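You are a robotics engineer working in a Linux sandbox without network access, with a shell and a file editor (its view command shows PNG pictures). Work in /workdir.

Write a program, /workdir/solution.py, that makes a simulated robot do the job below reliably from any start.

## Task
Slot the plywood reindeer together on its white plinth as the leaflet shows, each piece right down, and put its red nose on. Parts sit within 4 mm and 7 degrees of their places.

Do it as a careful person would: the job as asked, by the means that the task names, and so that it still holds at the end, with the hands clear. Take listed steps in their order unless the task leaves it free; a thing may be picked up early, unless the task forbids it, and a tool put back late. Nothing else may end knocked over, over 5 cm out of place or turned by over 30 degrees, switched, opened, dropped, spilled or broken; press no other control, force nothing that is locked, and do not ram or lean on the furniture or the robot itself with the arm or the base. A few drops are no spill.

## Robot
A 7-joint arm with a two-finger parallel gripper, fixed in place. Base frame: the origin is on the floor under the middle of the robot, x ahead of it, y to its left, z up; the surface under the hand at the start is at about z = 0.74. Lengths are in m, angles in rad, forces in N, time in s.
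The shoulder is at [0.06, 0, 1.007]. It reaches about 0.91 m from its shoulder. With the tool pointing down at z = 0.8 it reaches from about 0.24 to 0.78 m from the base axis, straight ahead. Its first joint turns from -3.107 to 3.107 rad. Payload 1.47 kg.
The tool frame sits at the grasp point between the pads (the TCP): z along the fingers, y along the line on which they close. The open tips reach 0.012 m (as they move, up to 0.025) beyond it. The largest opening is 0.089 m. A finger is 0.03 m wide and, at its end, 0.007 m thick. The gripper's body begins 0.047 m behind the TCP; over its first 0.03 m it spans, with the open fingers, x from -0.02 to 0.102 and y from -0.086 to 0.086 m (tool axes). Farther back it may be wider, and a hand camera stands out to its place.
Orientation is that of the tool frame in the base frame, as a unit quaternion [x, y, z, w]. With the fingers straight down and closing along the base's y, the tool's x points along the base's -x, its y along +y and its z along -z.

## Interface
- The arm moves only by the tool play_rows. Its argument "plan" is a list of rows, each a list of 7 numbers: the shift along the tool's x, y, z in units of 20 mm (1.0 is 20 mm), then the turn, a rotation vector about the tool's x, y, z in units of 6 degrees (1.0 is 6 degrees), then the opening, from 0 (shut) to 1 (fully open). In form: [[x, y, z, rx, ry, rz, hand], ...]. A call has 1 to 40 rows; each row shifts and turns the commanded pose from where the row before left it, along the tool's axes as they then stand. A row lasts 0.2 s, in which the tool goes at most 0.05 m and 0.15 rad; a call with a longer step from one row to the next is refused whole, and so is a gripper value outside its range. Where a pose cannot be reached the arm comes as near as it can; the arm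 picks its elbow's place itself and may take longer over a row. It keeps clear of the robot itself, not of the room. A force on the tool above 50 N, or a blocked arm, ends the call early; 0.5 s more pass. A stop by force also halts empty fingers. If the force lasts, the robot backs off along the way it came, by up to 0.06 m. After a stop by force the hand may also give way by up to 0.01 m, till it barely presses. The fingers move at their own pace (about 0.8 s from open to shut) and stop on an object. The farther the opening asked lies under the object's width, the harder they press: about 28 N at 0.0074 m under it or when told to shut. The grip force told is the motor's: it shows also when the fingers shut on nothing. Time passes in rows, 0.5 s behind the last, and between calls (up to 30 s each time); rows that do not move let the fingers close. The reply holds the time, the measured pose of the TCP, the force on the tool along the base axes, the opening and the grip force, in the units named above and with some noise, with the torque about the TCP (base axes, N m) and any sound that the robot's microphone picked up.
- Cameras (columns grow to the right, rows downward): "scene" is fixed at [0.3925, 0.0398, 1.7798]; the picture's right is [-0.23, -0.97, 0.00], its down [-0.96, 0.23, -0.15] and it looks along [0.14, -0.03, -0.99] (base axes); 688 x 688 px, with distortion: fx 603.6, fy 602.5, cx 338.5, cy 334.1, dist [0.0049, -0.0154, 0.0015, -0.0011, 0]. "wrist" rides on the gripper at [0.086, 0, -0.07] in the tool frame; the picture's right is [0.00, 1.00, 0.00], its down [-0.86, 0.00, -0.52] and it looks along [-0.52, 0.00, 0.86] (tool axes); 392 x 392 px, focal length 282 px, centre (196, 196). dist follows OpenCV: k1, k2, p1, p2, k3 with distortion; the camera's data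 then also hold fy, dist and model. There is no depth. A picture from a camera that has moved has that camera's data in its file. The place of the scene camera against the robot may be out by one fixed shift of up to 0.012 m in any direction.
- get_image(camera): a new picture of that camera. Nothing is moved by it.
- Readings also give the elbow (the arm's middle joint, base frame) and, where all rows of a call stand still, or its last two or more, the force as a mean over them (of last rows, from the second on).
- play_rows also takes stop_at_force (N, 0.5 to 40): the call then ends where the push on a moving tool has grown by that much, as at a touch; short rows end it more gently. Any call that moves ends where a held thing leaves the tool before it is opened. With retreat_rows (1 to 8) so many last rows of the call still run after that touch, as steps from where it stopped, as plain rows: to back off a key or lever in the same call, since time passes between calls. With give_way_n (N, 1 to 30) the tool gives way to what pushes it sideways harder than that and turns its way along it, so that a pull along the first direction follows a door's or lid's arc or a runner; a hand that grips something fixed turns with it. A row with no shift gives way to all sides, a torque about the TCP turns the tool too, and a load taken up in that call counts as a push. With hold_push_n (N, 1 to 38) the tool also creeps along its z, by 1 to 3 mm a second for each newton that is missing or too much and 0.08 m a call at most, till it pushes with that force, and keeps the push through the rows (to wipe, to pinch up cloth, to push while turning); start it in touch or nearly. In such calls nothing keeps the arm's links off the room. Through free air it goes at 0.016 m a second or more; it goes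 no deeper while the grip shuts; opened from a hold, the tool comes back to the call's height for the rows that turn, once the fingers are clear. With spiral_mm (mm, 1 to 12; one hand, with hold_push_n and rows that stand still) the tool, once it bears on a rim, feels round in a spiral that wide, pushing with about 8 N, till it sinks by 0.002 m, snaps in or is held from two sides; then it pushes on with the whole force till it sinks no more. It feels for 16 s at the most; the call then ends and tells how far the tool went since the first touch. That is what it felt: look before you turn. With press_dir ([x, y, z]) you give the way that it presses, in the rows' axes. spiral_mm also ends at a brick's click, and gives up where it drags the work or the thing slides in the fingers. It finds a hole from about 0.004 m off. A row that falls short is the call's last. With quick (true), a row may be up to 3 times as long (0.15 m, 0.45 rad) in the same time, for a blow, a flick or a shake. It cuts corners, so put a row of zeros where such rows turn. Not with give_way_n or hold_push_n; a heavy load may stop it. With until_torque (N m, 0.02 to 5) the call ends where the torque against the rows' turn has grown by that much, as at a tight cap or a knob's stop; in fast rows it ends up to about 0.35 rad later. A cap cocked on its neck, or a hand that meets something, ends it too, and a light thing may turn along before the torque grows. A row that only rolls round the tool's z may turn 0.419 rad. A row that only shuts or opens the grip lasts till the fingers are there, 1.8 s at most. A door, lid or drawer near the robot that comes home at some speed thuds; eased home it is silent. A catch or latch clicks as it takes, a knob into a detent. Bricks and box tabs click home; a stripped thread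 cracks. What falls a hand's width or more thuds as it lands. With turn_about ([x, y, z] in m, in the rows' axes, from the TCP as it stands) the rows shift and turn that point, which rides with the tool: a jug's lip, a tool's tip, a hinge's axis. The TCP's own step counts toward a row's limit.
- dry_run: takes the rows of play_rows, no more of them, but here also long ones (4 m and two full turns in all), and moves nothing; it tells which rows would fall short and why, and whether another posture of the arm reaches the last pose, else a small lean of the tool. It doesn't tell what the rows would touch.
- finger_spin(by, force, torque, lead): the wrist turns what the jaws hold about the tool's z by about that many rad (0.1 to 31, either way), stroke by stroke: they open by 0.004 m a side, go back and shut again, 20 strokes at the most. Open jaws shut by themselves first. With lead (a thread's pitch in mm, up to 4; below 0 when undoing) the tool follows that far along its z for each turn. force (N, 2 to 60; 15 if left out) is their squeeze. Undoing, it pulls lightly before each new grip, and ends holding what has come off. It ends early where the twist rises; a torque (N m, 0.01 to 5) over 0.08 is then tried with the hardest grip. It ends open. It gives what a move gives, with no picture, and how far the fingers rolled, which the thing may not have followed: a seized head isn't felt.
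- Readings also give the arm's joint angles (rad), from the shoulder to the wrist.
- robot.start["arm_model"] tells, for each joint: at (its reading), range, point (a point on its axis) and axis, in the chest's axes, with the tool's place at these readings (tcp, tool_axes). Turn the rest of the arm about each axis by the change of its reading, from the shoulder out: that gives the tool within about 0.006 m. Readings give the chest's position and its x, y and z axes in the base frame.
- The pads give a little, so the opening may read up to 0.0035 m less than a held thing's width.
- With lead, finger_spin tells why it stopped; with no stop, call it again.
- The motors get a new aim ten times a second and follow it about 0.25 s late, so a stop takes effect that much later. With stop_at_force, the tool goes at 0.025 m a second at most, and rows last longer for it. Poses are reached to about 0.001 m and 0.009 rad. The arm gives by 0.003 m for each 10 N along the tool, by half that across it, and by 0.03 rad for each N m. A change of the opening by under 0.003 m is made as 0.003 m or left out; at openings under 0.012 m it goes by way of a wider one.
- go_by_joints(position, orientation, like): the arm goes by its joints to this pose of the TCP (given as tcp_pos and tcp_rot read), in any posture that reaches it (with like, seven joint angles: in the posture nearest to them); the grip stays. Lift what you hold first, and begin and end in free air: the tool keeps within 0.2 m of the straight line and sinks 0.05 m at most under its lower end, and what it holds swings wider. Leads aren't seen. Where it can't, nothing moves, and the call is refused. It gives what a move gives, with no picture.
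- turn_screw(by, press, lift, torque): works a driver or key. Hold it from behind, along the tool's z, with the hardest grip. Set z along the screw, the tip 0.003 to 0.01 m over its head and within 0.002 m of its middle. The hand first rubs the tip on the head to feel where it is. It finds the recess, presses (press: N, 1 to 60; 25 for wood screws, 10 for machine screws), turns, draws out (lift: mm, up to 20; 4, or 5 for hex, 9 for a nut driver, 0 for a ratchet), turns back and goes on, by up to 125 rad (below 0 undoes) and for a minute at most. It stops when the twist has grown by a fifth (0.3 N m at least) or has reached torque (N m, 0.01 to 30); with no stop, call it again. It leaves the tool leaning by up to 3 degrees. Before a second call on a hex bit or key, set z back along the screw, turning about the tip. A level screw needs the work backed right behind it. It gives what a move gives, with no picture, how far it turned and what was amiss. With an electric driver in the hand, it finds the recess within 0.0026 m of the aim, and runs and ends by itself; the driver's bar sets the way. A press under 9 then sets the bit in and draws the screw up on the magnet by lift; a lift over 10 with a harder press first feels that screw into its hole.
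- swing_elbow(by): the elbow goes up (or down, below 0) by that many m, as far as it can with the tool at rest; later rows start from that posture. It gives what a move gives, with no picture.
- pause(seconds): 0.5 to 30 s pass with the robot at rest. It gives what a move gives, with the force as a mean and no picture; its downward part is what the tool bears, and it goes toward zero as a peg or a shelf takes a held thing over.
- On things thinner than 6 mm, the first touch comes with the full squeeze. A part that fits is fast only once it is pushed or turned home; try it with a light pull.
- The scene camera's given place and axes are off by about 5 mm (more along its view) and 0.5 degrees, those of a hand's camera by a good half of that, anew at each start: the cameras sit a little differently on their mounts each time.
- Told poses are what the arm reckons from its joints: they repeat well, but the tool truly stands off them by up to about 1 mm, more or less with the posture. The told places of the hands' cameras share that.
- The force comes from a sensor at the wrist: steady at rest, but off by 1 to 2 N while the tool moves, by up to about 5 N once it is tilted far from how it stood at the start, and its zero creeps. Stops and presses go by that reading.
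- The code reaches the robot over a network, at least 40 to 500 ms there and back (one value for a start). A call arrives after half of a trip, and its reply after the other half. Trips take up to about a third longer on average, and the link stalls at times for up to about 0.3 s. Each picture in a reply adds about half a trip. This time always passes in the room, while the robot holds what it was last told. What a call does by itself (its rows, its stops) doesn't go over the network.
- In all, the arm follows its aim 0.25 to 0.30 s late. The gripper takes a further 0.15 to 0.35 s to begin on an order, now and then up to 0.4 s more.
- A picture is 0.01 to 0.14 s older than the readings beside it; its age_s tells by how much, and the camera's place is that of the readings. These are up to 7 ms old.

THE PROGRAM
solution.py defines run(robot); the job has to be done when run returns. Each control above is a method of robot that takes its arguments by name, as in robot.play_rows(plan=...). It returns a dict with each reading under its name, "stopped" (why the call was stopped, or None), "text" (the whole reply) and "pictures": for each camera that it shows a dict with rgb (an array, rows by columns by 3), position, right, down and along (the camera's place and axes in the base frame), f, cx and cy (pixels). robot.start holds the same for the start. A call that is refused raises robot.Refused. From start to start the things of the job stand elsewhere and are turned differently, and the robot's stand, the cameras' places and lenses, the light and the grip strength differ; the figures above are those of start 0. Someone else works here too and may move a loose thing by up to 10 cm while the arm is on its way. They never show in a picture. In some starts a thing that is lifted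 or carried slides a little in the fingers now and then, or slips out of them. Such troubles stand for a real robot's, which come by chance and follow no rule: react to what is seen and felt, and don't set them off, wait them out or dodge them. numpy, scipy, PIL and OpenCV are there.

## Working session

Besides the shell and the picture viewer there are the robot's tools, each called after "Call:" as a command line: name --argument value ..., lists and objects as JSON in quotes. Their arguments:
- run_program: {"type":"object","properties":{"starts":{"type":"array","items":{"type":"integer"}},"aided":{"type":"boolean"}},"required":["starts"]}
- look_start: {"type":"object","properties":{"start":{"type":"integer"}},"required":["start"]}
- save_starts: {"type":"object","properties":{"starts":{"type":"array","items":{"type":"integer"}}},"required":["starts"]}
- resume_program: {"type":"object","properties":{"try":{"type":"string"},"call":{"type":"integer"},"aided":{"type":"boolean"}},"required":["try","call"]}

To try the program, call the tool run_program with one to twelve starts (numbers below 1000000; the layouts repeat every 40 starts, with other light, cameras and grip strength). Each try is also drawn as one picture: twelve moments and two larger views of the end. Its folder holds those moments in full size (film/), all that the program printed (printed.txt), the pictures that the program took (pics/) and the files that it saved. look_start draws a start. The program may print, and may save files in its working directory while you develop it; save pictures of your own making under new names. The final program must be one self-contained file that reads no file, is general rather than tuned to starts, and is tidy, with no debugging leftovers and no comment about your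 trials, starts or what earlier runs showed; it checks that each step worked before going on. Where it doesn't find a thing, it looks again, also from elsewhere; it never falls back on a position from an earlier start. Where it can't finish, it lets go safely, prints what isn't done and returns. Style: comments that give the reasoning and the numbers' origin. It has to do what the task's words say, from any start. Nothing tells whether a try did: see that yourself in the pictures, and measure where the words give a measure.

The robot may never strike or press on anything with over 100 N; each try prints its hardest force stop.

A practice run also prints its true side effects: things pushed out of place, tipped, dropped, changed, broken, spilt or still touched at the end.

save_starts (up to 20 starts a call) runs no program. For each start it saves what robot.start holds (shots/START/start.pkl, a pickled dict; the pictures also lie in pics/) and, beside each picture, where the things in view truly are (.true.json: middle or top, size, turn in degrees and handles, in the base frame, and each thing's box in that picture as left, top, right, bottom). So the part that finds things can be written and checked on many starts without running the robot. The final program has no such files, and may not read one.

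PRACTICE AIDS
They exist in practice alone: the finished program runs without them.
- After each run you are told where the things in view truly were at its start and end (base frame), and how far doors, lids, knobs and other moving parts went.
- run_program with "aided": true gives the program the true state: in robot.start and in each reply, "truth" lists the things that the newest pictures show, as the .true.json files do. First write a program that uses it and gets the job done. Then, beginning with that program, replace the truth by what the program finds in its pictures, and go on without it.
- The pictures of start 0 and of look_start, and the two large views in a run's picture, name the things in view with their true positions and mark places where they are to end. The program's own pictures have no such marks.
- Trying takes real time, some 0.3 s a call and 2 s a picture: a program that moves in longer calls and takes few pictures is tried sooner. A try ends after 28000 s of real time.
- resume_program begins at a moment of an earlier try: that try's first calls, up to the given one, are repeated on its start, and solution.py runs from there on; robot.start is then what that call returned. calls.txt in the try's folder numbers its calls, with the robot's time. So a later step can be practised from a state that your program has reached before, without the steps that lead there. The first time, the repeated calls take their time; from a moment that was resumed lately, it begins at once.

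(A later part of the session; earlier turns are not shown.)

```bash
cd /workdir && cat src/d_arm.py src/e_plan.py
```

```text
# --------------------------------------------------------------------------------------------------
# Moving
# --------------------------------------------------------------------------------------------------

OPEN = 88.8  # the widest opening
ELBOW_UP = [0, 0, 0, 1.8, 0, 1.35, 0]  # joint angles that leave the wrist most room to turn


class Setback(Exception):
    """A step did not work. The job goes on from a new look at things."""


class NoWay(Setback):
    """No clear way was found; the arm has not moved."""


def hand_pose(place, yaw, lean=0):
    """Fingers down; at yaw 180 they close along y and the camera is on the far side. A lean tips
    the hand toward the camera's side, which lowers the camera."""
    return pose(place, z=yaw, y=180 - lean)


def view_pose(target, distance, yaw, pitch):
    """The tool's pose when the camera looks at target, pitch degrees off straight down."""
    camera = pose(target, z=yaw, y=180 - pitch) @ pose((0, 0, -distance), z=90)
    return camera @ inv(MOUNT)


def swing_and_spin(T):
    """The tool's attitude as a swing away from straight down, and a spin about the upright that
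    is counted from 'camera away from the robot', where the last joint is in mid range."""
    swing = turn_between(-UP, T[..., :3, 2])
    x_axis = Rotation.from_rotvec(-swing, degrees=True).apply(T[..., :3, 0].copy())
    return swing, wrap(heading(x_axis) - heading(T[..., :3, 3]))


def between(a, b, step):
    """Poses from a (left out) to b, at most step mm and 7 degrees apart. The hand never spins
    through 'camera toward the robot', where the last joint has its ends."""
    ends = []
    for T in (a, b):
        swing, spin = swing_and_spin(T)
        ends.append(np.r_[T[:3, 3], swing, 180 + spin + heading(T[:3, 3])])
    change = ends[1] - ends[0]
    count = int(max(norm(change[:3]) / step, (norm(change[3:6]) + abs(change[6])) / 7)) + 1
    return [twisted(v[:6]) @ hand_pose((0, 0, 0), v[6]) for v in np.linspace(*ends, count + 1)[1:]]


class Arm:
    """The robot's calls, in millimetres and poses."""

    def __init__(self, robot):
        self.robot, self.reply = robot, robot.start
        self.shoulder = 1000 * np.add(robot.start["chest position"], robot.start["arm_model"]["point"][1])
        self.opening = OPEN  # as asked for

    @property
    def pose(self):
        T = pose(1000 * np.array(self.reply["tcp_pos"]))
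        T[:3, :3] = Rotation.from_quat(self.reply["tcp_rot"]).as_matrix()
        return T

    @property
    def width(self):
        return 1000 * self.reply["width"]

    def rows(self, path):
        poses = np.array([self.pose, *path])
        steps = twist_of(inv(poses[:-1]) @ poses[1:]) / [20, 20, 20, 6, 6, 6]
        return [[*map(float, step), float(self.opening / OPEN)] for step in steps]

    def can_follow(self, path):
        """Asks the robot whether all of the path is in reach; one call takes 40 rows."""
        path = [path[i] for i in np.unique(np.linspace(0, len(path) - 1, 40).round().astype(int))]
        try:
            return "every row is in reach" in self.robot.dry_run(plan=self.rows(path))["text"]
        except self.robot.Refused:
            return False

    def follow(self, path, touch=None):
        """Goes along the path and comes to rest. With touch (N) it goes slowly and stops at that
        force; gives whether it did."""
        rows = self.rows([*path, path[-1], path[-1]])
        guard = {"stop_at_force": touch} if touch else {}
        for first in range(0, len(rows), 40):
            self.reply = self.robot.play_rows(plan=rows[first:first + 40], **guard)
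            stopped = self.reply["stopped"]
            if stopped and touch and "left the tool" not in stopped:
                return True
            if stopped:
                raise Setback(stopped)
        if norm(self.pose[:3, 3] - path[-1][:3, 3]) > 12:
            raise Setback("the arm fell short of its goal")
        return False

    def straight(self, goal, step=15, touch=None):
        return self.follow(between(self.pose, goal, step), touch)

    def grip(self, opening):
        self.opening = min(opening, OPEN)
        self.reply = self.robot.play_rows(plan=[[0, 0, 0, 0, 0, 0, float(self.opening / OPEN)]])

    def unfold(self, goal):
        """Goes to goal by the joints, into the elbow-up posture."""
        turn = Rotation.from_matrix(goal[:3, :3]).as_quat()
        self.reply = self.robot.go_by_joints(
            position=(goal[:3, 3] / 1000).tolist(), orientation=turn.tolist(), like=ELBOW_UP)

    def picture(self):
        raw = self.robot.get_image(camera="wrist")["pictures"]["wrist"]
        return Picture(raw, self.pose[:3, 3], self.width)


# --------------------------------------------------------------------------------------------------
# Planning: where the hand has room, how to take a piece, and where to put it
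# --------------------------------------------------------------------------------------------------

# The hand behind the fingers, as boxes in the tool frame: palm, body, a block opposite the camera,
# the camera, its bracket, and the wrist. Measured in scene pictures, with 3 mm added all round.
HAND = np.array([((-25, 25), (-53, 53), (-90, -46)), ((-40, 40), (-53, 53), (-163, -87)),
                 ((-61, -27), (-23, 23), (-138, -82)), ((69, 120), (-20, 20), (-108, -65)),
                 ((34, 93), (-9, 9), (-143, -82)), ((-51, 51), (-51, 51), (-293, -157))])
GAP = 9.0  # how much wider than a piece the fingers open
STANDOFF = 40.0  # the straight way to and from a grip
LIFT = 25.0  # the straight way up from where a piece lies; rails and pegs are 12 mm high at most
HOVER = 15.0  # how far over the mouth of its slot a piece is measured and aimed

Grip = namedtuple("Grip", "pose width cost")  # the tool's pose in the piece's frame
Transfer = namedtuple("Transfer", "grip target seats")  # target: the piece's pose at the end


def hand_limits(opening, margin, sweep=0.0):
    """Lower and upper corners of the hand's boxes, grown by margin and drawn out backward by sweep."""
    limits = np.vstack([finger_limits(opening), HAND]) + [-margin, margin]
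    return limits[..., 0] - [0, 0, sweep], limits[..., 1]


def any_inside(points, low, high):
    near = points[((points > low.min(0)) & (points < high.max(0))).all(1)][:, None]
    return ((near > low) & (near < high)).all(2).any()


def pinch(width, lean, depth):
    """The tool's pose for a pinch at the origin of a frame whose z points down and whose y is the
    closing line. The pads' lowest corner is depth under the origin, and the strip of the pads that
    is level with the origin is centred on it."""
    pad = apply(pose(y=-lean), lattice(np.linspace(-15, 15, 31), [0], np.linspace(-25, 0, 26)))
    down = depth - pad[:, 2].max()
    middle = pad[abs(pad[:, 2] + down) < 3, 0].mean()
    return pose((-middle, 0, down), y=-lean) @ pose((0, 0, -fingertip(width)))


# Near the table the hand can lean 60 degrees with the camera on top, and 30 with it underneath.
LEANS = (0, -15, 15, -22, 22, -30, 30, -45, -60)


def plate_grips(piece):
    """Grips by the faces, from any side; and by the edges, which can turn a lying piece upright."""
    grips = []
    for rank, (x, z) in enumerate(FACE_HOLDS[piece.kind]):
        for turn, yaw in lattice(np.arange(-180, 180, 10), (0, 180)):
            # Turned about a point of the pads, 10 mm behind the tips.
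            T = pose((x, 0, z + 10), y=turn) @ hand_pose((0, 0, fingertip(PLY) - 10), yaw)
            grips.append(Grip(T, PLY, 6 * rank))
    for rank, (x, z, direction, width) in enumerate(EDGE_HOLDS[piece.kind]):
        # The tips stop 1.5 or 3 mm short of the far face, which may lie on the table.
        pinches = [(pinch(width, lean, PLY / 2 - short), 8 * short) for lean in LEANS for short in (1.5, 3)]
        for face, flip, shift in lattice((-90, 90), (0, 180), (0, -4, 4, -8, 8)):
            frame = pose((x, 0, z), y=-direction, x=face, z=90 + flip) @ pose((shift, 0, 0))
            grips += [Grip(frame @ T, width, 40 + 10 * rank + 2 * abs(shift) + cost) for T, cost in pinches]
    return grips


def ball_grips(piece):
    """Grips from all round, but for those that would put a pad on the flat."""
    width, grips = 2 * NOSE.radius, []
    pinches = [(pinch(width, lean, depth), 6 * (7 - depth)) for lean in LEANS for depth in (7, 4.5)]
    for yaw, shift in lattice(np.arange(0, 360, 15), (0, -6, 6)):
        frame = inv(piece.pose) @ hand_pose(piece.place, yaw) @ pose((shift, 0, 0))
        if abs(frame[2, 1]) < 0.65:  # the flat spans 36 degrees round the axis; this keeps 13 off it
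            grips += [Grip(frame @ T, width, 3 * abs(shift) + cost) for T, cost in pinches]
    return grips


class Space:
    """The free space among the known things, with one of them left out."""

    def __init__(self, things, board, shoulder, without=None):
        cloud = np.vstack([apply(thing.pose, thing.skin) for thing in things
                           if thing.pose is not None and thing is not without])
        self.cloud = cloud[np.argsort(cloud[:, 2])]
        self.tree = cKDTree(self.cloud, balanced_tree=False, compact_nodes=False)
        self.board, self.shoulder = board.pose, shoulder
        self.table = board.pose[2, 3] - BOARD_THICKNESS

    def posture(self, T):
        """With the elbow up: the elbow, the wrist joint, how much reach is left, and the wrist's
        bend and roll. From the arm's model: the links are 298 and 351 mm long, the forearm's axis
        is 12.75 degrees off its link, and the wrist joint is 247 behind and 76 beside the TCP."""
        def across(v, axis):
            return unit(v - dot(v, axis)[..., None] * axis)

        z = T[..., :3, 2]
        point = T[..., :3, 3] - 247 * z - self.shoulder
        forearm = unit(unit(point) - 0.5 * UP)
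        for _ in range(3):
            wrist = point - 76 * across(forearm, z)
            span = norm(wrist, axis=-1, keepdims=True)
            line, above = unit(wrist), across(UP, unit(wrist))
            angle = np.arccos(np.clip((351 ** 2 + span ** 2 - 298 ** 2) / (2 * 351 * span), -1, 1))
            forearm = np.cos(angle + 0.2225) * line - np.sin(angle + 0.2225) * above
        elbow = wrist + 351 * (np.sin(angle) * above - np.cos(angle) * line)
        roll = angle_between(across(z, forearm), -across(line + above, forearm))
        return elbow + self.shoulder, wrist + self.shoulder, 649 - span[..., 0], angle_between(forearm, z), roll

    def strain(self, T):
        """How awkward a pose is, in degrees of lean; infinite where the arm should not go. A wrist
        that is nearly straight, or rolled far, would have to spin fast for a small move."""
        _, _, reach, bend, roll = self.posture(T)
        swing, spin = swing_and_spin(T)
        lean = norm(swing, axis=-1)
        cost = (0.6 * lean + 45 * ramp(reach, 32, 6) + 50 * ramp(bend, 32, 10) + 40 * ramp(roll, 80, 125)
                + 0.05 * abs(spin) + 40 * ramp(abs(spin), 120, 160))
        return np.where((reach > 6) & (bend > 10) & (roll < 125) & (abs(spin) < 160) & (lean < 95), cost, np.inf)

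    def clear(self, T, opening, margin, sweep=0.0):
        """Whether hand and forearm stay margin away from everything, and within the table's ends,
        which lie 660 mm either side of the board's middle with a wall behind one of them."""
        low, high = hand_limits(opening, margin, sweep)
        corners = apply(T, np.where(lattice(*[(0, 1)] * 3)[:, None], high, low).reshape(-1, 3))
        lowest = corners[:, 2].min()
        if lowest < self.table or abs(apply(inv(self.board), corners)[:, 0]).max() > 640:
            return False
        points = self.cloud[np.searchsorted(self.cloud[:, 2], lowest):]
        if any_inside(apply(inv(T), points), low, high):
            return False
        # The wrist joint's housing is up to 75 mm thick from its middle, the forearm less.
        elbow, wrist, *_ = self.posture(T)
        gaps, _ = self.tree.query(np.linspace(wrist, elbow, 7)[:5], distance_upper_bound=90)
        return gaps.min() > 75 + margin

    def load_clear(self, points, margin):
        """Whether the points of a carried piece stay margin away from everything."""
        if margin <= 0:
            return True
        gaps, _ = self.tree.query(points, distance_upper_bound=margin)
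        return np.isinf(gaps).all() and points[:, 2].min() > self.table + margin

    def within_reach(self, T):
        """The pose, drawn in toward the shoulder as far as is needed."""
        while self.posture(T)[2] < 15:
            T = pose(10 * unit(self.shoulder - T[:3, 3]) * [1, 1, 0]) @ T
        return T

    def gate(self, T, opening):
        """The pose drawn back along the fingers till the hand is 8 mm clear of everything, or as
        far as it has room to. Between there and T the hand moves straight and slowly."""
        for back in range(10, 160, 10):
            farther = T @ pose((0, 0, -10))
            if back > STANDOFF and (self.clear(T, opening, 8) or not self.clear(farther, opening, 0)):
                break
            if self.posture(farther)[2] < 3:
                break
            T = farther
        return T

    def route(self, start, goal, opening, load=None):
        """The lowest way, up, across and down, that keeps 25 mm from everything once it is away
        from its ends, or less if it must; None if there is none. load: a held piece's points in
        the tool frame."""
        def passable(T):
            away = min(norm(T[:3, 3] - start[:3, 3]) - 6, norm(T[:3, 3] - goal[:3, 3]))
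            margin = np.clip(0.5 * away, -3, most)
            return (self.posture(T)[2] > 2 and self.clear(T, opening, margin)
                    and (load is None or self.load_clear(apply(T, load), margin)))

        def free(a, b):
            path = between(a, b, 12)  # tried in a scattered order, which finds a hindrance sooner
            return all(passable(path[i]) for i in np.argsort(np.arange(len(path)) % 5, kind="stable"))

        def corner(end, height):
            """Straight over an end if that can be reached from it, else off to one side."""
            slants = np.array([(0, 0, 1), (0, -0.4, 1), (0, 0.4, 1), (-0.4, 0, 1), (0.4, 0, 1)])
            corners = (self.within_reach(pose(slant * (height - end[2, 3])) @ end) for slant in slants)
            return next((T for T in corners if free(end, T)), None)

        def through(*stops):
            """Each leg ends with two rows at rest, or the lagging arm would cut the corner."""
            step = 1.5 * most + 5 if load is None else most + 5
            return [T for a, b in zip(stops, stops[1:]) for T in (*between(a, b, step), b, b)][:-2]

        top = max(start[2, 3], goal[2, 3])
        for most in (25, 12, 5, 2):
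            if free(start, goal):
                return through(start, goal)
            for height in np.arange(top, max(top + 1, self.table + 400), 30):
                a, b = corner(start, height), corner(goal, height)
                if a is not None and b is not None and free(a, b):
                    return through(start, a, b, goal)
        return None


class Planner:
    """Lists ways to move one piece nearer to its seat, the best first."""

    def __init__(self, piece, space):
        self.piece, self.space = piece, space
        self.grips = plate_grips(piece) if piece.flat else ball_grips(piece)
        self.seats = piece.parent.pose @ piece.seat @ piece.twins
        self.fits, self.takes = {}, {}

    def sorted_grips(self, grips, *places):
        """(cost, grip, places) for all picks of one pose from each stack of places, by rising cost."""
        poses, costs = np.array([g.pose for g in grips]), np.array([g.cost for g in grips], float)
        for stack in places:
            strains = self.space.strain((stack[None] @ poses[:, None]).reshape(-1, 4, 4))
            costs = costs[..., None] + strains.reshape(len(grips), *[1] * (costs.ndim - 1), -1)
        for flat in np.argsort(costs, None)[:np.isfinite(costs).sum()]:
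            index, *picks = np.unravel_index(flat, costs.shape)
            if self.fits_hand(grips[index]):
                yield costs.flat[flat], grips[index], *(stack[pick] for stack, pick in zip(places, picks))

    def fits_hand(self, grip):
        """Whether the open hand gets round the piece without touching it."""
        if id(grip) not in self.fits:
            points = apply(inv(grip.pose), self.piece.skin)
            self.fits[id(grip)] = not any_inside(points, *hand_limits(grip.width + GAP, 1.0, STANDOFF))
        return self.fits[id(grip)]

    def can_take(self, grip, place):
        """Whether the hand has room to come in, close, and lift the piece from place."""
        key, T, clear = (id(grip), place.tobytes()), place @ grip.pose, self.space.clear
        if key not in self.takes:
            self.takes[key] = (clear(T, grip.width, 0.6) and clear(T, grip.width + GAP, 0.6, STANDOFF)
                               and clear(raised(T, LIFT), grip.width, 1.0)
                               and self.space.strain(T @ pose((0, 0, -STANDOFF))) < np.inf)
        return self.takes[key]

    def shortfall(self, grip, target, seats):
        """How far over target the hand must let go to have room; None if that is too far. In a
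        slot, the piece slides the rest of the way if it is 9 mm in; elsewhere it may drop 8 mm."""
        def has_room(height):
            T = raised(target @ grip.pose, height)
            return clear(T, grip.width, margin) and clear(T, grip.width + GAP, margin, STANDOFF)

        clear, margin = self.space.clear, 1.2 if seats else 0.6
        most, top = (self.piece.travel - 9, self.piece.travel + HOVER) if seats else (8, LIFT)
        above = [raised(target @ grip.pose, height) for height in spaced(most, top, 12)]
        if not (has_room(most) and self.space.strain(above[-1]) < np.inf
                and all(clear(T, grip.width, margin) for T in above)):
            return None
        return next(height for height in spaced(0, most, 2) if has_room(height))

    def spots(self):
        """Places on the bare table before the board, the nearest first."""
        spots = apply(self.space.board, lattice((-300, -150, 0, 150, 300), [-235], [-BOARD_THICKNESS]))
        return spots[np.argsort(norm(spots - self.piece.place, axis=1))]

    def resting(self, turns, spot):
        """Poses of the piece with these attitudes, resting on the table at spot."""
        poses = turns.copy()
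        poses[:, :3, 3] = 0
        poses[:, :3, 3] = spot - apply(poses, self.piece.middle) * [1, 1, 0]
        poses[:, 2, 3] -= apply(poses, self.piece.skin)[..., 2].min(1) - spot[2]
        return poses

    def transfers(self):
        here = self.piece.pose[None]
        # The nose goes onto its peg only from an upright stand, where its axis is known exactly.
        if self.piece.flat or angle_between(here[0, :3, 2], UP) < 10:
            yield from self.ways_to_seat(here)
        takes = list(islice((grip for _, grip, _ in self.sorted_grips(self.grips, here)
                             if self.can_take(grip, here[0])), 150))
        if takes:
            yield from self.ways_to_lay_out(takes) if self.piece.flat else self.ways_to_right(takes)
            yield from self.ways_to_set_down(takes, here[0])

    def ways_to_seat(self, here):
        """Each millimetre that the piece is left to slide by itself counts as 2 degrees of lean."""
        found = []
        for cost, grip, place, seat in self.sorted_grips(self.grips, here, self.seats):
            short = self.shortfall(grip, seat, True) if self.can_take(grip, place) else None
            if short is not None:
                found.append((cost + 1.2 * short, Transfer(grip, seat, True)))
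                found.sort(key=lambda way: way[0])
            while found and found[0][0] <= cost:
                yield found.pop(0)[1]
        yield from (transfer for _, transfer in found)

    def ways_to_lay_out(self, takes):
        """A plate is laid flat in the open, turned so that it can go to its seat from there."""
        seating = list(islice((grip for _, grip, seat in self.sorted_grips(self.grips, self.seats)
                               if grip.width > PLY and self.shortfall(grip, seat, True) is not None), 30))
        turns = np.array([pose(z=yaw, x=face) for yaw in range(0, 360, 15) for face in (-90, 90)])
        rests = np.vstack([self.resting(turns, spot) for spot in self.spots()])
        tried = set()
        for _, onward, rest in self.sorted_grips(seating, rests) if seating else ():
            if rest.tobytes() not in tried and self.can_take(onward, rest):
                tried.add(rest.tobytes())
                yield from islice(self.ways_to_rest(takes, rest[None]), 2)

    def ways_to_right(self, takes):
        """The nose is set down as near upright as the hand can turn it: within 25 degrees it
        rights itself, else the next transfer goes on from where it settles."""
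        options = []
        for grip, lean in ((grip, lean) for grip in takes for lean in LEANS):
            tilt = angle_between((hand_pose((0, 0, 0), 0, lean) @ inv(grip.pose))[:3, 2], UP)
            options.append((3 * max(tilt, 6) + 0.4 * abs(lean) + grip.cost, grip, lean))
        for _, grip, lean in sorted(options, key=lambda option: option[0])[:60]:
            turns = np.array([hand_pose((0, 0, 0), yaw, lean) @ inv(grip.pose) for yaw in range(0, 360, 30)])
            rests = np.vstack([self.resting(turns, spot) for spot in self.spots()])
            yield from islice(self.ways_to_rest([grip], rests), 1)

    def ways_to_set_down(self, grips, place):
        """The piece is moved into the open as it is, to settle there as it will."""
        turns = np.array([pose(z=yaw) @ place for yaw in range(0, 360, 45)])
        for spot in self.spots():
            yield from self.ways_to_rest(grips[:20], self.resting(turns, spot))

    def ways_to_rest(self, grips, rests):
        for _, grip, rest in self.sorted_grips(grips, rests):
            points = apply(raised(rest, 12), self.piece.skin)
            if self.shortfall(grip, rest, False) is not None and self.space.load_clear(points, 10):
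                yield Transfer(grip, rest, False)
```

```bash
cd /workdir && cat src/f_job.py; cat harness.py; cat lg.sh; cat dev.py; cat v.py; cat ed.py; cat mk.py
```

```text
# --------------------------------------------------------------------------------------------------
# The job
# --------------------------------------------------------------------------------------------------

TABLE = 740.0  # roughly, as the task gives it; the board's height is measured
SURE = 0.55  # the share of edges that agree is 0.7 to 0.95 for a right pose, under 0.45 for a wrong one
TOUCH = 4.0  # N: twice the force reading's error while the tool moves
# Slots are about 1 mm wider than the ply, so a piece that misses is tried again in steps of 0.7 mm.
RETRIES = 0.7 * np.array([(0, 0), (0, 0), (1, 0), (-1, 0), (0, 1), (0, -1), (2, 0), (-2, 0), (0, 2), (0, -2)])


class GiveUp(Exception):
    """The job cannot be finished."""


class Job:
    def __init__(self, robot):
        self.arm = Arm(robot)
        self.board, self.plinth, self.pieces = make_kit()
        self.eyes = Eyes([self.plinth, *self.pieces])
        self.seated = []

    def space(self, without=None):
        return Space([self.board, *self.eyes.things], self.board, self.arm.shoulder, without)

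    @property
    def held(self):
        return next((piece for piece in self.pieces if piece.held), None)

    def go(self, goal):
        """Goes round everything to goal, with the fingers as they are and whatever they hold."""
        piece = self.held
        load = apply(piece.pose, piece.skin) if piece else None
        path = self.space(piece).route(self.arm.pose, goal, self.arm.width, load)
        if path is None:
            raise NoWay("there is no clear way")
        self.arm.follow(path)

    def look_from(self, view):
        """The fingers open wide, to be out of the picture's middle."""
        self.go(view)
        if self.arm.opening < OPEN:
            self.arm.grip(OPEN)
        return self.arm.picture()

    # Looking --------------------------------------------------------------------------------------

    def survey(self, again):
        """Pictures of the whole work place from 460 mm up. The camera zigzags, since from places
        in one line a plate can look edge on in all pictures. A second survey is taken from other
        places, and at a slant, to see what the first had hidden."""
        middle = np.array([600.0, 0, TABLE]) if self.board.pose is None else self.board.pose[:3, 3]
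        ys = np.linspace(-375, 375, 6) * (1 if self.arm.pose[1, 3] < middle[1] else -1)
        pictures = []
        for index, y in enumerate(ys):
            near = (index + again) % 2
            target = (min(middle[0], 640) - (130 if near else 10), middle[1] + y, TABLE)
            view = view_pose(target, 460, 180 + 30 * np.sign(y) * (again > 0), 15 * near * (again > 0))
            if self.board.pose is None:
                self.arm.straight(view, 40)
                pictures.append(self.arm.picture())
            else:
                pictures.append(self.look_from(self.space().within_reach(view)))
        return pictures

    def look_at(self, thing, count):
        """Pictures from count places that show much of the thing and lie well apart."""
        space, points, areas = self.space(), *thing.patches
        points, areas = apply(thing.pose, points), areas @ thing.pose[:3, :3].T
        distance = 125 + 1.1 * thing.shapes[0].radius
        views = np.array([view_pose(thing.place, distance + farther, yaw, pitch) for farther in (0, 70)
                          for yaw in range(0, 360, 30) for pitch in (5, 25, 40, 55)])
        strains = space.strain(views)
        usable = [i for i in np.flatnonzero(strains < np.inf)
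                  if all(space.clear(views[i], opening, 20) for opening in (OPEN, 0))]
        views, eyes = views[usable], apply(views[usable], self.eyes.mount[:3, 3])
        shown = np.array([np.maximum(dot(areas, unit(eye - points)), 0)
                          @ ~self.eyes.hidden(view, points + 1.5 * unit(areas), self.eyes.others(thing))
                          / norm(eye - thing.place) for view, eye in zip(views, eyes)])
        worth = np.sqrt(shown / shown.max(initial=1e-9)) - 0.003 * strains[usable]
        pictures = []
        while len(pictures) < count and (worth > 0).any():
            turns = abs(swing_and_spin(views)[1] - swing_and_spin(self.arm.pose)[1])
            best = np.where(worth > 0, worth * (1 - 0.002 * turns), -1).argmax()
            try:
                pictures.append(self.look_from(views[best]))
            except NoWay:
                worth[best] = 0
                continue
            worth = worth * ramp(angle_between(eyes - thing.place, eyes[best] - thing.place), 10, 60)
        return pictures

    def places(self, around=None):
        """Where a piece's middle may be: all over the table within reach, or near a given point."""
        table = self.board.pose[2, 3] - BOARD_THICKNESS
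        places = lattice(np.arange(220, 900, 7), np.arange(-700, 700, 7), table + np.arange(5, 250, 7))
        x, y, _ = apply(inv(self.board.pose), places).T
        keep = (abs(x) < 650) & ((y < 165) | (abs(x) > 310))
        # Only the reindeer stands higher than the tallest piece.
        keep &= (places[:, 2] < table + 130) | (norm((places - self.plinth.place)[:, :2], axis=1) < 150)
        return places[keep if around is None else keep & (norm(places - around, axis=1) < 130)]

    def find_pieces(self, pictures):
        """Searches for all pieces whose pose is not known: the largest first, since a small one
        would also fit on a large one of its colour."""
        places = self.places()
        for piece in sorted(self.pieces, key=lambda piece: -len(piece.skin)):
            if piece.pose is None:
                lots = self.eyes.guesses(piece, pictures, places)
                if self.eyes.search(piece, pictures, lots) < SURE:
                    piece.pose = None

    def get_bearings(self):
        """Finds the board, the plinth and the pieces, and calibrates the camera on the plinth."""
        eyes, board, plinth = self.eyes, self.board, self.plinth
        self.arm.unfold(hand_pose((480, 0, TABLE + 360), 180))
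        pictures = []
        for again in range(3):
            board.pose = None
            pictures += self.survey(again)
            eyes.find_slab(board, pictures, TABLE + BOARD_THICKNESS)
            eyes.balance_white(board, pictures)
            eyes.find_slab(plinth, pictures, TABLE + BOARD_THICKNESS + PLINTH_HEIGHT)
            if eyes.fit([plinth], pictures, [5, 5, 10, 0.1, 0.1, 2], (8, 4, 2)) > SURE:
                break
        else:
            raise GiveUp("the plinth was not found")
        leaflet = make_leaflet()
        leaflet.pose = board.pose
        eyes.things.append(leaflet)
        self.find_pieces(pictures)
        # The camera sits up to 4 mm off its given place; that shows when the hand turns and leans.
        close = []
        for yaw, pitch in ((90, 40), (135, 8), (180, 35), (225, 8), (270, 40))[::self.sweep_order()]:
            close.append(self.look_from(self.space().within_reach(view_pose(plinth.pose[:3, 3], 215, yaw, pitch))))
        if eyes.fit([plinth], close, [5, 5, 5, 0.1, 0.1, 2], (10, 5, 2, 2), calibrate=True) < SURE:
            raise GiveUp("the plinth could not be measured")
        board.pose[2, 3] = plinth.pose[2, 3] - PLINTH_HEIGHT
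        eyes.fit([board], pictures, [5, 5, 0.01, 0.01, 0.01, 2], (8, 4, 2))
        for piece in self.pieces:
            if piece.pose is not None:
                eyes.fit([piece], pictures, [4, 4, 4, 1, 1, 2], about=pose(piece.place))
        racks = make_racks(board, plinth, self.pieces)
        racks.pose = leaflet.pose = board.pose
        eyes.things.append(racks)

    def sweep_order(self):
        return 1 if self.arm.pose[1, 3] < self.plinth.pose[1, 3] else -1

    def measure_reindeer(self, pictures):
        """Fits what is built so far, as one; then the body alone, which has play on the legs."""
        self.eyes.fit([self.plinth, *self.seated], pictures, [1, 1, 0.7, 0.1, 0.1, 0.3], (4, 2))
        for body in (piece for piece in self.seated if piece.kind == "body"):
            self.eyes.fit([body], pictures, [0.7, 0.5, 0.3, 0.5, 0.2, 0.5], (3, 2))

    def measure(self, piece, pictures):
        """Whether the piece is in the pictures, about where it was thought to be."""
        if norm((piece.place - self.plinth.place)[:2]) < 150:
            self.measure_reindeer(pictures)
        turn = 3 if piece.flat else 0.01
        return self.eyes.fit([piece], pictures, [3, 3, 3, turn, turn, turn], (8, 4, 2), pose(piece.place)) > SURE

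    def locate(self, piece):
        """Measures the piece from close by. If it is not there, looks round it, and then all over."""
        surveys = 0
        for _ in range(7):
            if piece.pose is None and surveys < 3:
                self.find_pieces(self.survey(surveys))
                surveys += 1
            if piece.pose is None:
                continue
            pictures, expected = self.look_at(piece, 2), piece.place
            if self.measure(piece, pictures):
                return
            lots = self.eyes.guesses(piece, pictures, self.places(expected))
            if self.eyes.search(piece, pictures, lots) < SURE:
                piece.pose = None
        raise GiveUp(f"the {piece.name} could not be found")

    def is_seated(self, piece):
        """Right down (1.5 mm), and within well under the 4 mm and 7 degrees that the task allows."""
        error = inv(piece.parent.pose @ piece.seat @ piece.twins) @ piece.pose
        shift = apply(error, piece.middle) - piece.middle
        turn = norm(twist_of(error)[:, 3:], axis=1) * piece.flat
        return ((norm(shift, axis=1) < 3) & (shift[:, 2] < 1.5) & (turn < 5)).any()

    def measure_in_hand(self, piece, picture):
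        """A piece may slide down between the pads: finds how far, then fits its edges."""
        down = -picture.tool[2, :3] * [1, 0, 1]
        slides = np.arange(0, 45.0, 0.5)
        poses = twisted(np.outer(slides, [*unit(down), 0, 0, 0])) @ piece.pose
        scores = self.eyes.overlap(piece, poses, [picture], [self.eyes.evidence(piece, picture)])
        results = []
        for piece.pose in (poses[0], poses[scores.argmax()]):
            turn = np.array([0.4, 1.0, 0.4]) * (1 if piece.flat else 0.01)
            agreement = self.eyes.fit([piece], [picture], [0.7, 0.5, 1.0, *turn], about=pose((0, 0, 15)))
            results.append((agreement, piece.pose))
        agreement, piece.pose = max(results, key=lambda result: result[0])
        return agreement

    # Handling -------------------------------------------------------------------------------------

    def choose(self, piece):
        """The best transfer for which there is a clear way that the arm can follow."""
        space, planner = self.space(), Planner(piece, self.space(piece))
        for transfer in islice(planner.transfers(), 25):
            grip, start = transfer.grip, piece.pose @ transfer.grip.pose
            lifted, end = raised(start, LIFT), transfer.target @ grip.pose
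            there = space.route(self.arm.pose, space.gate(start, grip.width + GAP), grip.width + GAP)
            onward = there and planner.space.route(lifted, raised(end, self.hover(piece, transfer)),
                                                   grip.width, apply(inv(grip.pose), piece.skin))
            if onward and self.arm.can_follow([*there, start, start, *onward, end]):
                return transfer
        raise Setback("there is no room to take it")

    @staticmethod
    def hover(piece, transfer):
        return piece.travel + HOVER if transfer.seats else LIFT

    def take(self, piece, grip):
        arm = self.arm
        arm.grip(grip.width + GAP)
        gate = inv(piece.pose) @ self.space().gate(piece.pose @ grip.pose, arm.opening)
        self.go(piece.pose @ gate)
        # The arm's own error changes with its posture, so the last look is taken from here.
        turn = 0.5 if piece.flat else 0.01
        if self.eyes.fit([piece], [arm.picture()], [0.7, 0.7, 0.4, turn, turn, turn], (4, 2), pose(piece.place)) < 0.35:
            raise Setback("it is no longer where it was")
        goal = piece.pose @ grip.pose
        arm.straight(piece.pose @ gate)
        if arm.straight(goal, 5, touch=1.5 * TOUCH):
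            raise Setback("the fingers met something on their way in")
        arm.grip(0)
        if abs(arm.width - grip.width) > (2 if grip.width == PLY else 7):
            raise Setback(f"the fingers closed to {arm.width:.0f} mm, not {grip.width:.0f}")
        piece.pose, piece.held = inv(goal) @ piece.pose, True
        arm.straight(raised(arm.pose, LIFT), 8)

    def insert(self, piece, transfer):
        """Lowers the piece into its slot, gently; after a miss it looks and tries again."""
        arm, twin = self.arm, inv(piece.parent.pose @ piece.seat) @ transfer.target
        for offset in RETRIES:
            picture = arm.picture()
            self.measure_in_hand(piece, picture)
            self.measure_reindeer([picture])
            seat = piece.parent.pose @ pose((*offset, 0)) @ piece.seat @ twin
            grip = Grip(inv(piece.pose), arm.width, 0)
            short = Planner(piece, self.space(piece)).shortfall(grip, seat, True)
            if short is None:
                raise Setback("it has moved too far in the fingers")
            goal = seat @ grip.pose
            if not arm.straight(raised(goal, piece.travel + 5), 5, touch=TOUCH):
                arm.straight(raised(goal, short or -1.5), 3, touch=TOUCH)
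            if arm.pose[2, 3] - goal[2, 3] < piece.travel - 6:
                return self.release(piece, seat)
            arm.straight(raised(goal, piece.travel + HOVER), 5)
        raise Setback("it does not go into its slot")

    def set_down(self, piece, transfer):
        arm = self.arm
        self.measure_in_hand(piece, arm.picture())
        goal = transfer.target @ transfer.grip.pose
        short = Planner(piece, self.space(piece)).shortfall(transfer.grip, transfer.target, False) or 0
        arm.straight(raised(goal, short - 0.3), 4, touch=TOUCH)
        self.release(piece, raised(arm.pose @ piece.pose, -short))

    def release(self, piece, place):
        self.arm.grip(self.arm.width + GAP)
        piece.pose, piece.held = place, False
        self.arm.straight(self.space().gate(self.arm.pose, self.arm.opening), 10)

    def transfer(self, piece):
        transfer = self.choose(piece)
        self.take(piece, transfer.grip)
        self.measure_in_hand(piece, self.arm.picture())
        self.go(raised(transfer.target @ inv(piece.pose), self.hover(piece, transfer)))
        (self.insert if transfer.seats else self.set_down)(piece, transfer)

    def free_hand(self):
        """After a setback: sets down what the fingers still hold, and backs off."""
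        arm, piece = self.arm, self.held
        if piece and arm.width > 4:
            grip = Grip(inv(piece.pose), arm.width, 0)
            planner = Planner(piece, self.space(piece))
            for transfer in islice(planner.ways_to_set_down([grip], arm.pose @ piece.pose), 5):
                self.go(raised(transfer.target @ grip.pose, LIFT))
                return self.set_down(piece, transfer)
        if piece:
            piece.pose, piece.held = None, False
        elif arm.opening == 0:
            arm.grip(arm.width + GAP)
        arm.straight(arm.pose @ pose((0, 0, -STANDOFF / 2)), 10)

    def assemble(self):
        for piece in self.pieces:
            for _ in range(10):
                try:
                    self.locate(piece)
                    if self.is_seated(piece):
                        break
                    self.transfer(piece)
                except Setback as setback:
                    print(f"{piece.name}: {setback}")
                    self.free_hand()
            else:
                raise GiveUp(f"the {piece.name} could not be put on")
            self.seated.append(piece)


def run(robot):
    job = Job(robot)
    try:
        job.get_bearings()
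        job.assemble()
    except GiveUp as reason:
        print("Not done:", reason)


# ================================ development harness (not part of the final program) ================
import pickle, time, traceback, functools
np.set_printoptions(precision=1, suppress=True, linewidth=200)
_S = {'job': None, 'robot': None, 'pics': [], 'depth': 0, 'truth': None, 'log': None, 'calls': 0}
def _say(*a):
    print(f"{_S['job'].arm.reply['t'] if _S['job'] else 0:6.1f} c{_S['calls']:<3d}" + ' ' * _S['depth'], *a, file=_S['log'], flush=True)
def _things(t): return t['things'] if isinstance(t, dict) else t
class _Proxy:
    def __init__(s, r): s._r = r
    def __getattr__(s, k):
        v = getattr(s._r, k)
        if not callable(v) or isinstance(v, type): return v
        def f(**kw):
            out = v(**kw); _S['calls'] += 1
            if k == 'get_image': _S['raw'] = out
            if out.get('truth') is not None and k == 'get_image': _S['truth'] = _things(out['truth'])
            if out.get('stopped'): _say('!stopped', out['stopped'][:90], np.array(out['ft_force']))
            if 'sound' in out['text'].lower() or 'heard' in out['text'].lower(): _say('!sound', [l for l in out['text'].split('\n') if 'sound' in l.lower() or 'heard' in l.lower()])
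            if k == 'dry_run' and 'every row' not in out['text']: _say('!dry', out['text'][:300].replace('\n', ' '))
            return out
        return f
def _state():
    j = _S['job']
    return dict(things={t.name: (None if t.pose is None else t.pose.copy(), t.held) for t in [j.board, *j.eyes.things]}, mount=j.eyes.mount.copy(), white=j.eyes.white.copy(), seated=[p.name for p in j.seated],
                racks=next((t.solids for t in j.eyes.things if t.name == 'racks'), None) and [(b.loops[0], b.half * 2, b.frame) for b in next(t.solids for t in j.eyes.things if t.name == 'racks')])
_picture = Arm.picture
def _pic(self):
    p = _picture(self); raw = dict(_S['raw']['pictures']['wrist']); raw['png'] = cv2.imencode('.png', raw.pop('rgb'))[1].tobytes()
    p.index = len(_S['pics'])
    _S['pics'].append(dict(raw=raw, tool=self.pose, width=self.width, truth=_S['truth'], state=_state(), call=_S['calls']))
    return p
Arm.picture = _pic
def _d(T):
    sw, sp = swing_and_spin(T); return f"{T[:3,3]} spin{sp:.0f} lean{norm(sw):.0f}"
def _where(t):
    if t.pose is None: return f'{t.name}: ?'
    T = t.pose_at(_S['job'].arm.pose); c = apply(T, (t.skin.min(0) + t.skin.max(0)) / 2)
    s = f"{t.name}{'*' * t.held}: {c} yaw{heading(T[:3,0]):.1f} tilt{angle_between(T[:3,2], UP):.1f}"
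    tr = [x for x in _S['truth'] or [] if t.name.split()[-1] in x['name'].split()[-1]]
    if tr:
        x = min(tr, key=lambda x: norm(np.array(x['centre']) * 1000 - c)); s += f" err{c - np.array(x['centre']) * 1000} T:yaw{x.get('yaw')} tilt{x.get('tilt')}"
    return s
def _fmt(a):
    if isinstance(a, Thing): return a.name
    if isinstance(a, Picture): return f'#{a.index}'
    if isinstance(a, Transfer): return f"<{'SEAT' if a.seats else 'REST'} {_fmt(a.grip)} to {_d(a.target @ a.grip.pose)}>"
    if isinstance(a, Grip): return f"grip(w{a.width:.0f} c{a.cost:.0f} tip{apply(a.pose, [0, 0, fingertip(a.width)])} z{(10 * a.pose[:3,2]).round()})"
    if isinstance(a, np.ndarray): return _d(a) if a.shape == (4, 4) else str(a) if a.size < 8 else f'arr{a.shape}'
    if isinstance(a, (list, tuple)): return '[' + ' '.join(map(_fmt, a)) + ']' if len(a) < 20 else f'list{len(a)}'
    if isinstance(a, float): return f'{a:.2f}'
    return str(a)
def _trace(cls, name, enter=True, after=None, args=None):
    if not hasattr(cls, name): return
    f = getattr(cls, name)
    @functools.wraps(f)
    def g(self, *a, **k):
        head = name + '(' + ', '.join(map(_fmt, a[:args])) + ''.join(f', {x}={_fmt(y)}' for x, y in k.items() if x != 'about') + ')'
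        if enter: _say(head)
        _S['depth'] += 1; t0 = time.process_time()
        try: out = f(self, *a, **k)
        except Exception as e:
            _S['depth'] -= 1; _say(name if enter else head, 'RAISED', repr(e)); raise
        _S['depth'] -= 1; dt = time.process_time() - t0
        if out is not None or not enter or after: _say(name if enter else head, '->', _fmt(out), f'({dt:.1f}s)' if dt > 1 else '', after(self, *a) if after else '')
        return out
    setattr(cls, name, g)
for n in ('survey', 'get_bearings', 'take', 'insert', 'set_down', 'release', 'free_hand', 'find_pieces', 'press', 'check', 'push'): _trace(Job, n)
for n in ('choose', 'is_seated', 'look_at'): _trace(Job, n, False)
_trace(Job, 'locate', after=lambda s, p, *a: _where(p))
_trace(Job, 'measure_in_hand', False, after=lambda s, p, *a: f"{twist_of(inv(p.pose))} {_where(p)}")
_trace(Eyes, 'search', False, after=lambda s, p, *a: _where(p), args=2)
_trace(Arm, 'grip', False, after=lambda s, *a: f'{s.width:.1f}')
_fit = Eyes.fit
def _fit2(self, group, pictures, sigma, *a, **k):
    import sys
    before = [t.pose for t in group]; out = _fit(self, group, pictures, sigma, *a, **k)
    if sys._getframe(1).f_code.co_name != 'search':
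        t = group[0]; m = twist_of(inv(before[0]) @ t.pose); m[:3] = apply(t.pose, t.middle) - apply(before[0], t.middle)
        _say(f"fit {t.name}{'+' * (len(group) - 1)} {_fmt(pictures)} {out:.2f} moved{m}", f"mount{twist_of(inv(MOUNT) @ self.mount)}" if k.get('calibrate') else '')
    return out
Eyes.fit = _fit2
_follow = Arm.follow
def _follow2(self, path, touch=None, *a, **k):
    out = _follow(self, path, touch, *a, **k)
    if touch: _say('guarded', out, 'off', self.pose[:3, 3] - path[-1][:3, 3], np.array(self.reply['ft_force']))
    return out
Arm.follow = _follow2
_init = Job.__init__
def _init2(self, robot):
    _init(self, robot); _S['job'] = self
Job.__init__ = _init2
_run = run
def run(robot):
    _S['log'] = open('log.txt', 'w'); _S['robot'] = robot; t0 = time.process_time()
    try: _run(_Proxy(robot))
    except Exception:
        _say(traceback.format_exc()); print(traceback.format_exc()[-600:])
    finally:
        _say('END cpu', round(time.process_time() - t0)); 
        pickle.dump(dict(pics=_S['pics'], final=_state(), shoulder=_S['job'].arm.shoulder), open('rec.pkl', 'wb'))
#!/bin/bash
# lg.sh run from to : compact log
awk -v a=${2:-0} -v b=${3:-99999} '$1+0>=a && $1+0<=b' runs/$1/log.txt | grep -v -E "is_seated.*False|grip\(.*None  (1[78]|9\.2|8\.8|88)|locate\(|look_at|take\(|insert\(|release\(" | sed -e 's/stopped in row/row/; s/; the commanded.*\[/ [/; s/  */ /g' | cut -c1-${4:-190}
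import pickle,glob,re,sys,time,os
def source(parts):
    s=''.join(open(f'/workdir/src/{p}.py').read() for p in parts)
    return s
PARTS=['a_geom','b_kit','c_vision','d_arm','e_plan','f_job']
open('/workdir/all_.py','w').write(source(PARTS))
exec(compile(source(PARTS),'/workdir/all_.py','exec'))
np.set_printoptions(precision=2,suppress=True,linewidth=170)
def pic(f):
    d=pickle.load(open(f,'rb')); p=Picture(d['pictures']['wrist'],np.array(d['tcp_pos'])*1000,d['width']*1000); p.d=d; p.name=os.path.basename(f); return p
def overlay(E,p,things,sc=3,reach=2):
    im=cv2.resize((255*(p.rgb/255)**0.8).astype(np.uint8),None,fx=sc,fy=sc,interpolation=cv2.INTER_CUBIC)
    for t in things:
        if t.pose is None or not t.shapes: continue
        pts,px,n,rim=E.visible_edges(t,p)
        if not len(pts): continue
        off,tr=E.find_edges(p,t.colour,px,n,rim,reach)
        for q,o,w,r in zip(px,off,tr,rim):
            c=((0,255,0) if r else (0,255,255)) if (abs(o)<1 and w>(0.2 if r else 0.1)) else ((255,0,255) if r else (0,0,255))
            cv2.circle(im,tuple(np.round(((q+0.5)*sc-0.5)*16).astype(int)),12 if sc>1.5 else 4,c,-1,cv2.LINE_AA,4)
    im=np.ascontiguousarray(im[::-1,::-1]); cv2.putText(im,getattr(p,'name',''),(4,14),0,0.5,(255,255,0)); return im
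def sheet(ims,cols,f='m.png'):
    h=max(i.shape[0] for i in ims); w=max(i.shape[1] for i in ims)
    W=np.zeros((h*((len(ims)+cols-1)//cols),w*cols,3),np.uint8)
    for k,i in enumerate(ims): W[k//cols*h:k//cols*h+i.shape[0],k%cols*w:k%cols*w+i.shape[1]]=i
    cv2.imwrite(f,W[...,::-1])
def rect(E,p,T,ur,vr,sc=6,y=0,gamma=0.7,step=10):
    U,V=np.meshgrid(np.arange(ur[0],ur[1],1/sc),np.arange(vr[1],vr[0],-1/sc))
    X=apply(T,np.stack([U,0*U+y,V],-1).reshape(-1,3)); q=E.project(p,X).reshape(*U.shape,2)
    im=np.clip(read(p.rgb,q,cv2.INTER_CUBIC),0,255)
    from vis0 import grid
    return grid(im,ur,vr,sc,step,gamma)

class Rec:
    """Replay of a harness recording: r=Rec('020_start4'); p=r.pic(i); j=r.world(i)"""
    def __init__(s,name):
        d=pickle.load(open(f'/workdir/runs/{name}/rec.pkl','rb')); s.pics=d['pics']; s.final=d['final']; s.shoulder=d['shoulder']; s.name=name
    def pic(s,i):
        e=s.pics[i]; raw=dict(e['raw']); raw['rgb']=cv2.imdecode(np.frombuffer(raw['png'],np.uint8),1)
        p=Picture(raw,e['tool'][:3,3],e['width']); p.name=f'#{i}'; p.index=i; p.truth=e['truth']; return p
    def world(s,i):
        st=s.pics[i]['state'] if i<len(s.pics) else s.final; e=s.pics[min(i,len(s.pics)-1)]
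        class A(Arm):
            def __init__(a): a.shoulder=s.shoulder; a.opening=e['width']
            pose=e['tool']; width=e['width']
            def can_follow(a,path): return True
        j=Job.__new__(Job); real=globals()['Arm']; globals()['Arm']=lambda r:A()
        try: j.__init__(None)
        finally: globals()['Arm']=real
        if 'leaflet' in st['things']: j.eyes.things.append(make_leaflet())
        if st['racks']: j.eyes.things.append(Thing('racks','board',[],[Prism(o,t,f) for o,t,f in st['racks']]))
        for t in [j.board,*j.eyes.things]: t.pose,t.held=st['things'][t.name]
        j.eyes.mount=st['mount']; j.eyes.white=st['white']; j.by={t.name:t for t in [j.board,*j.eyes.things]}
        j.seated=[j.by[n] for n in st['seated']]
        return j
    def view(s,i,after=None,names=None,sc=1.5):
        j=s.world(i+1 if after is None else after); p=s.pic(i)
        return overlay(j.eyes,p,[t for t in j.eyes.things if names is None or t.name in names],sc)
from dev import *
r=Rec(sys.argv[1]); cols=int(sys.argv[2]); sc=float(sys.argv[3]); ims=[]
for a in sys.argv[4:]:
    i,_,k=a.partition(':'); ims.append(r.view(int(i),int(k) if k.isdigit() else None,[] if k=='-' else None,sc))
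sheet(ims,cols)
def sub(f,a,b):
    f=f if '/' in f or f.endswith('.py') else f'src/{f}.py'
    s=open(f).read(); assert s.count(a)==1,(f,s.count(a),a); open(f,'w').write(s.replace(a,b))
def between_marks(f,a,b,new):
    f=f if '/' in f or f.endswith('.py') else f'src/{f}.py'
    s=open(f).read(); assert s.count(a)==1,(f,s.count(a),a); i=s.index(a); j=s.index(b,i) if b else len(s); open(f,'w').write(s[:i]+new+s[j:])
import sys
PARTS=['a_geom','b_kit','c_vision','d_arm','e_plan','f_job']
s=''.join(open(f'/workdir/src/{p}.py').read() for p in PARTS)
for extra in sys.argv[1:]: s+=open(extra).read()
compile(s,'solution.py','exec'); open('/workdir/solution.py','w').write(s)
```

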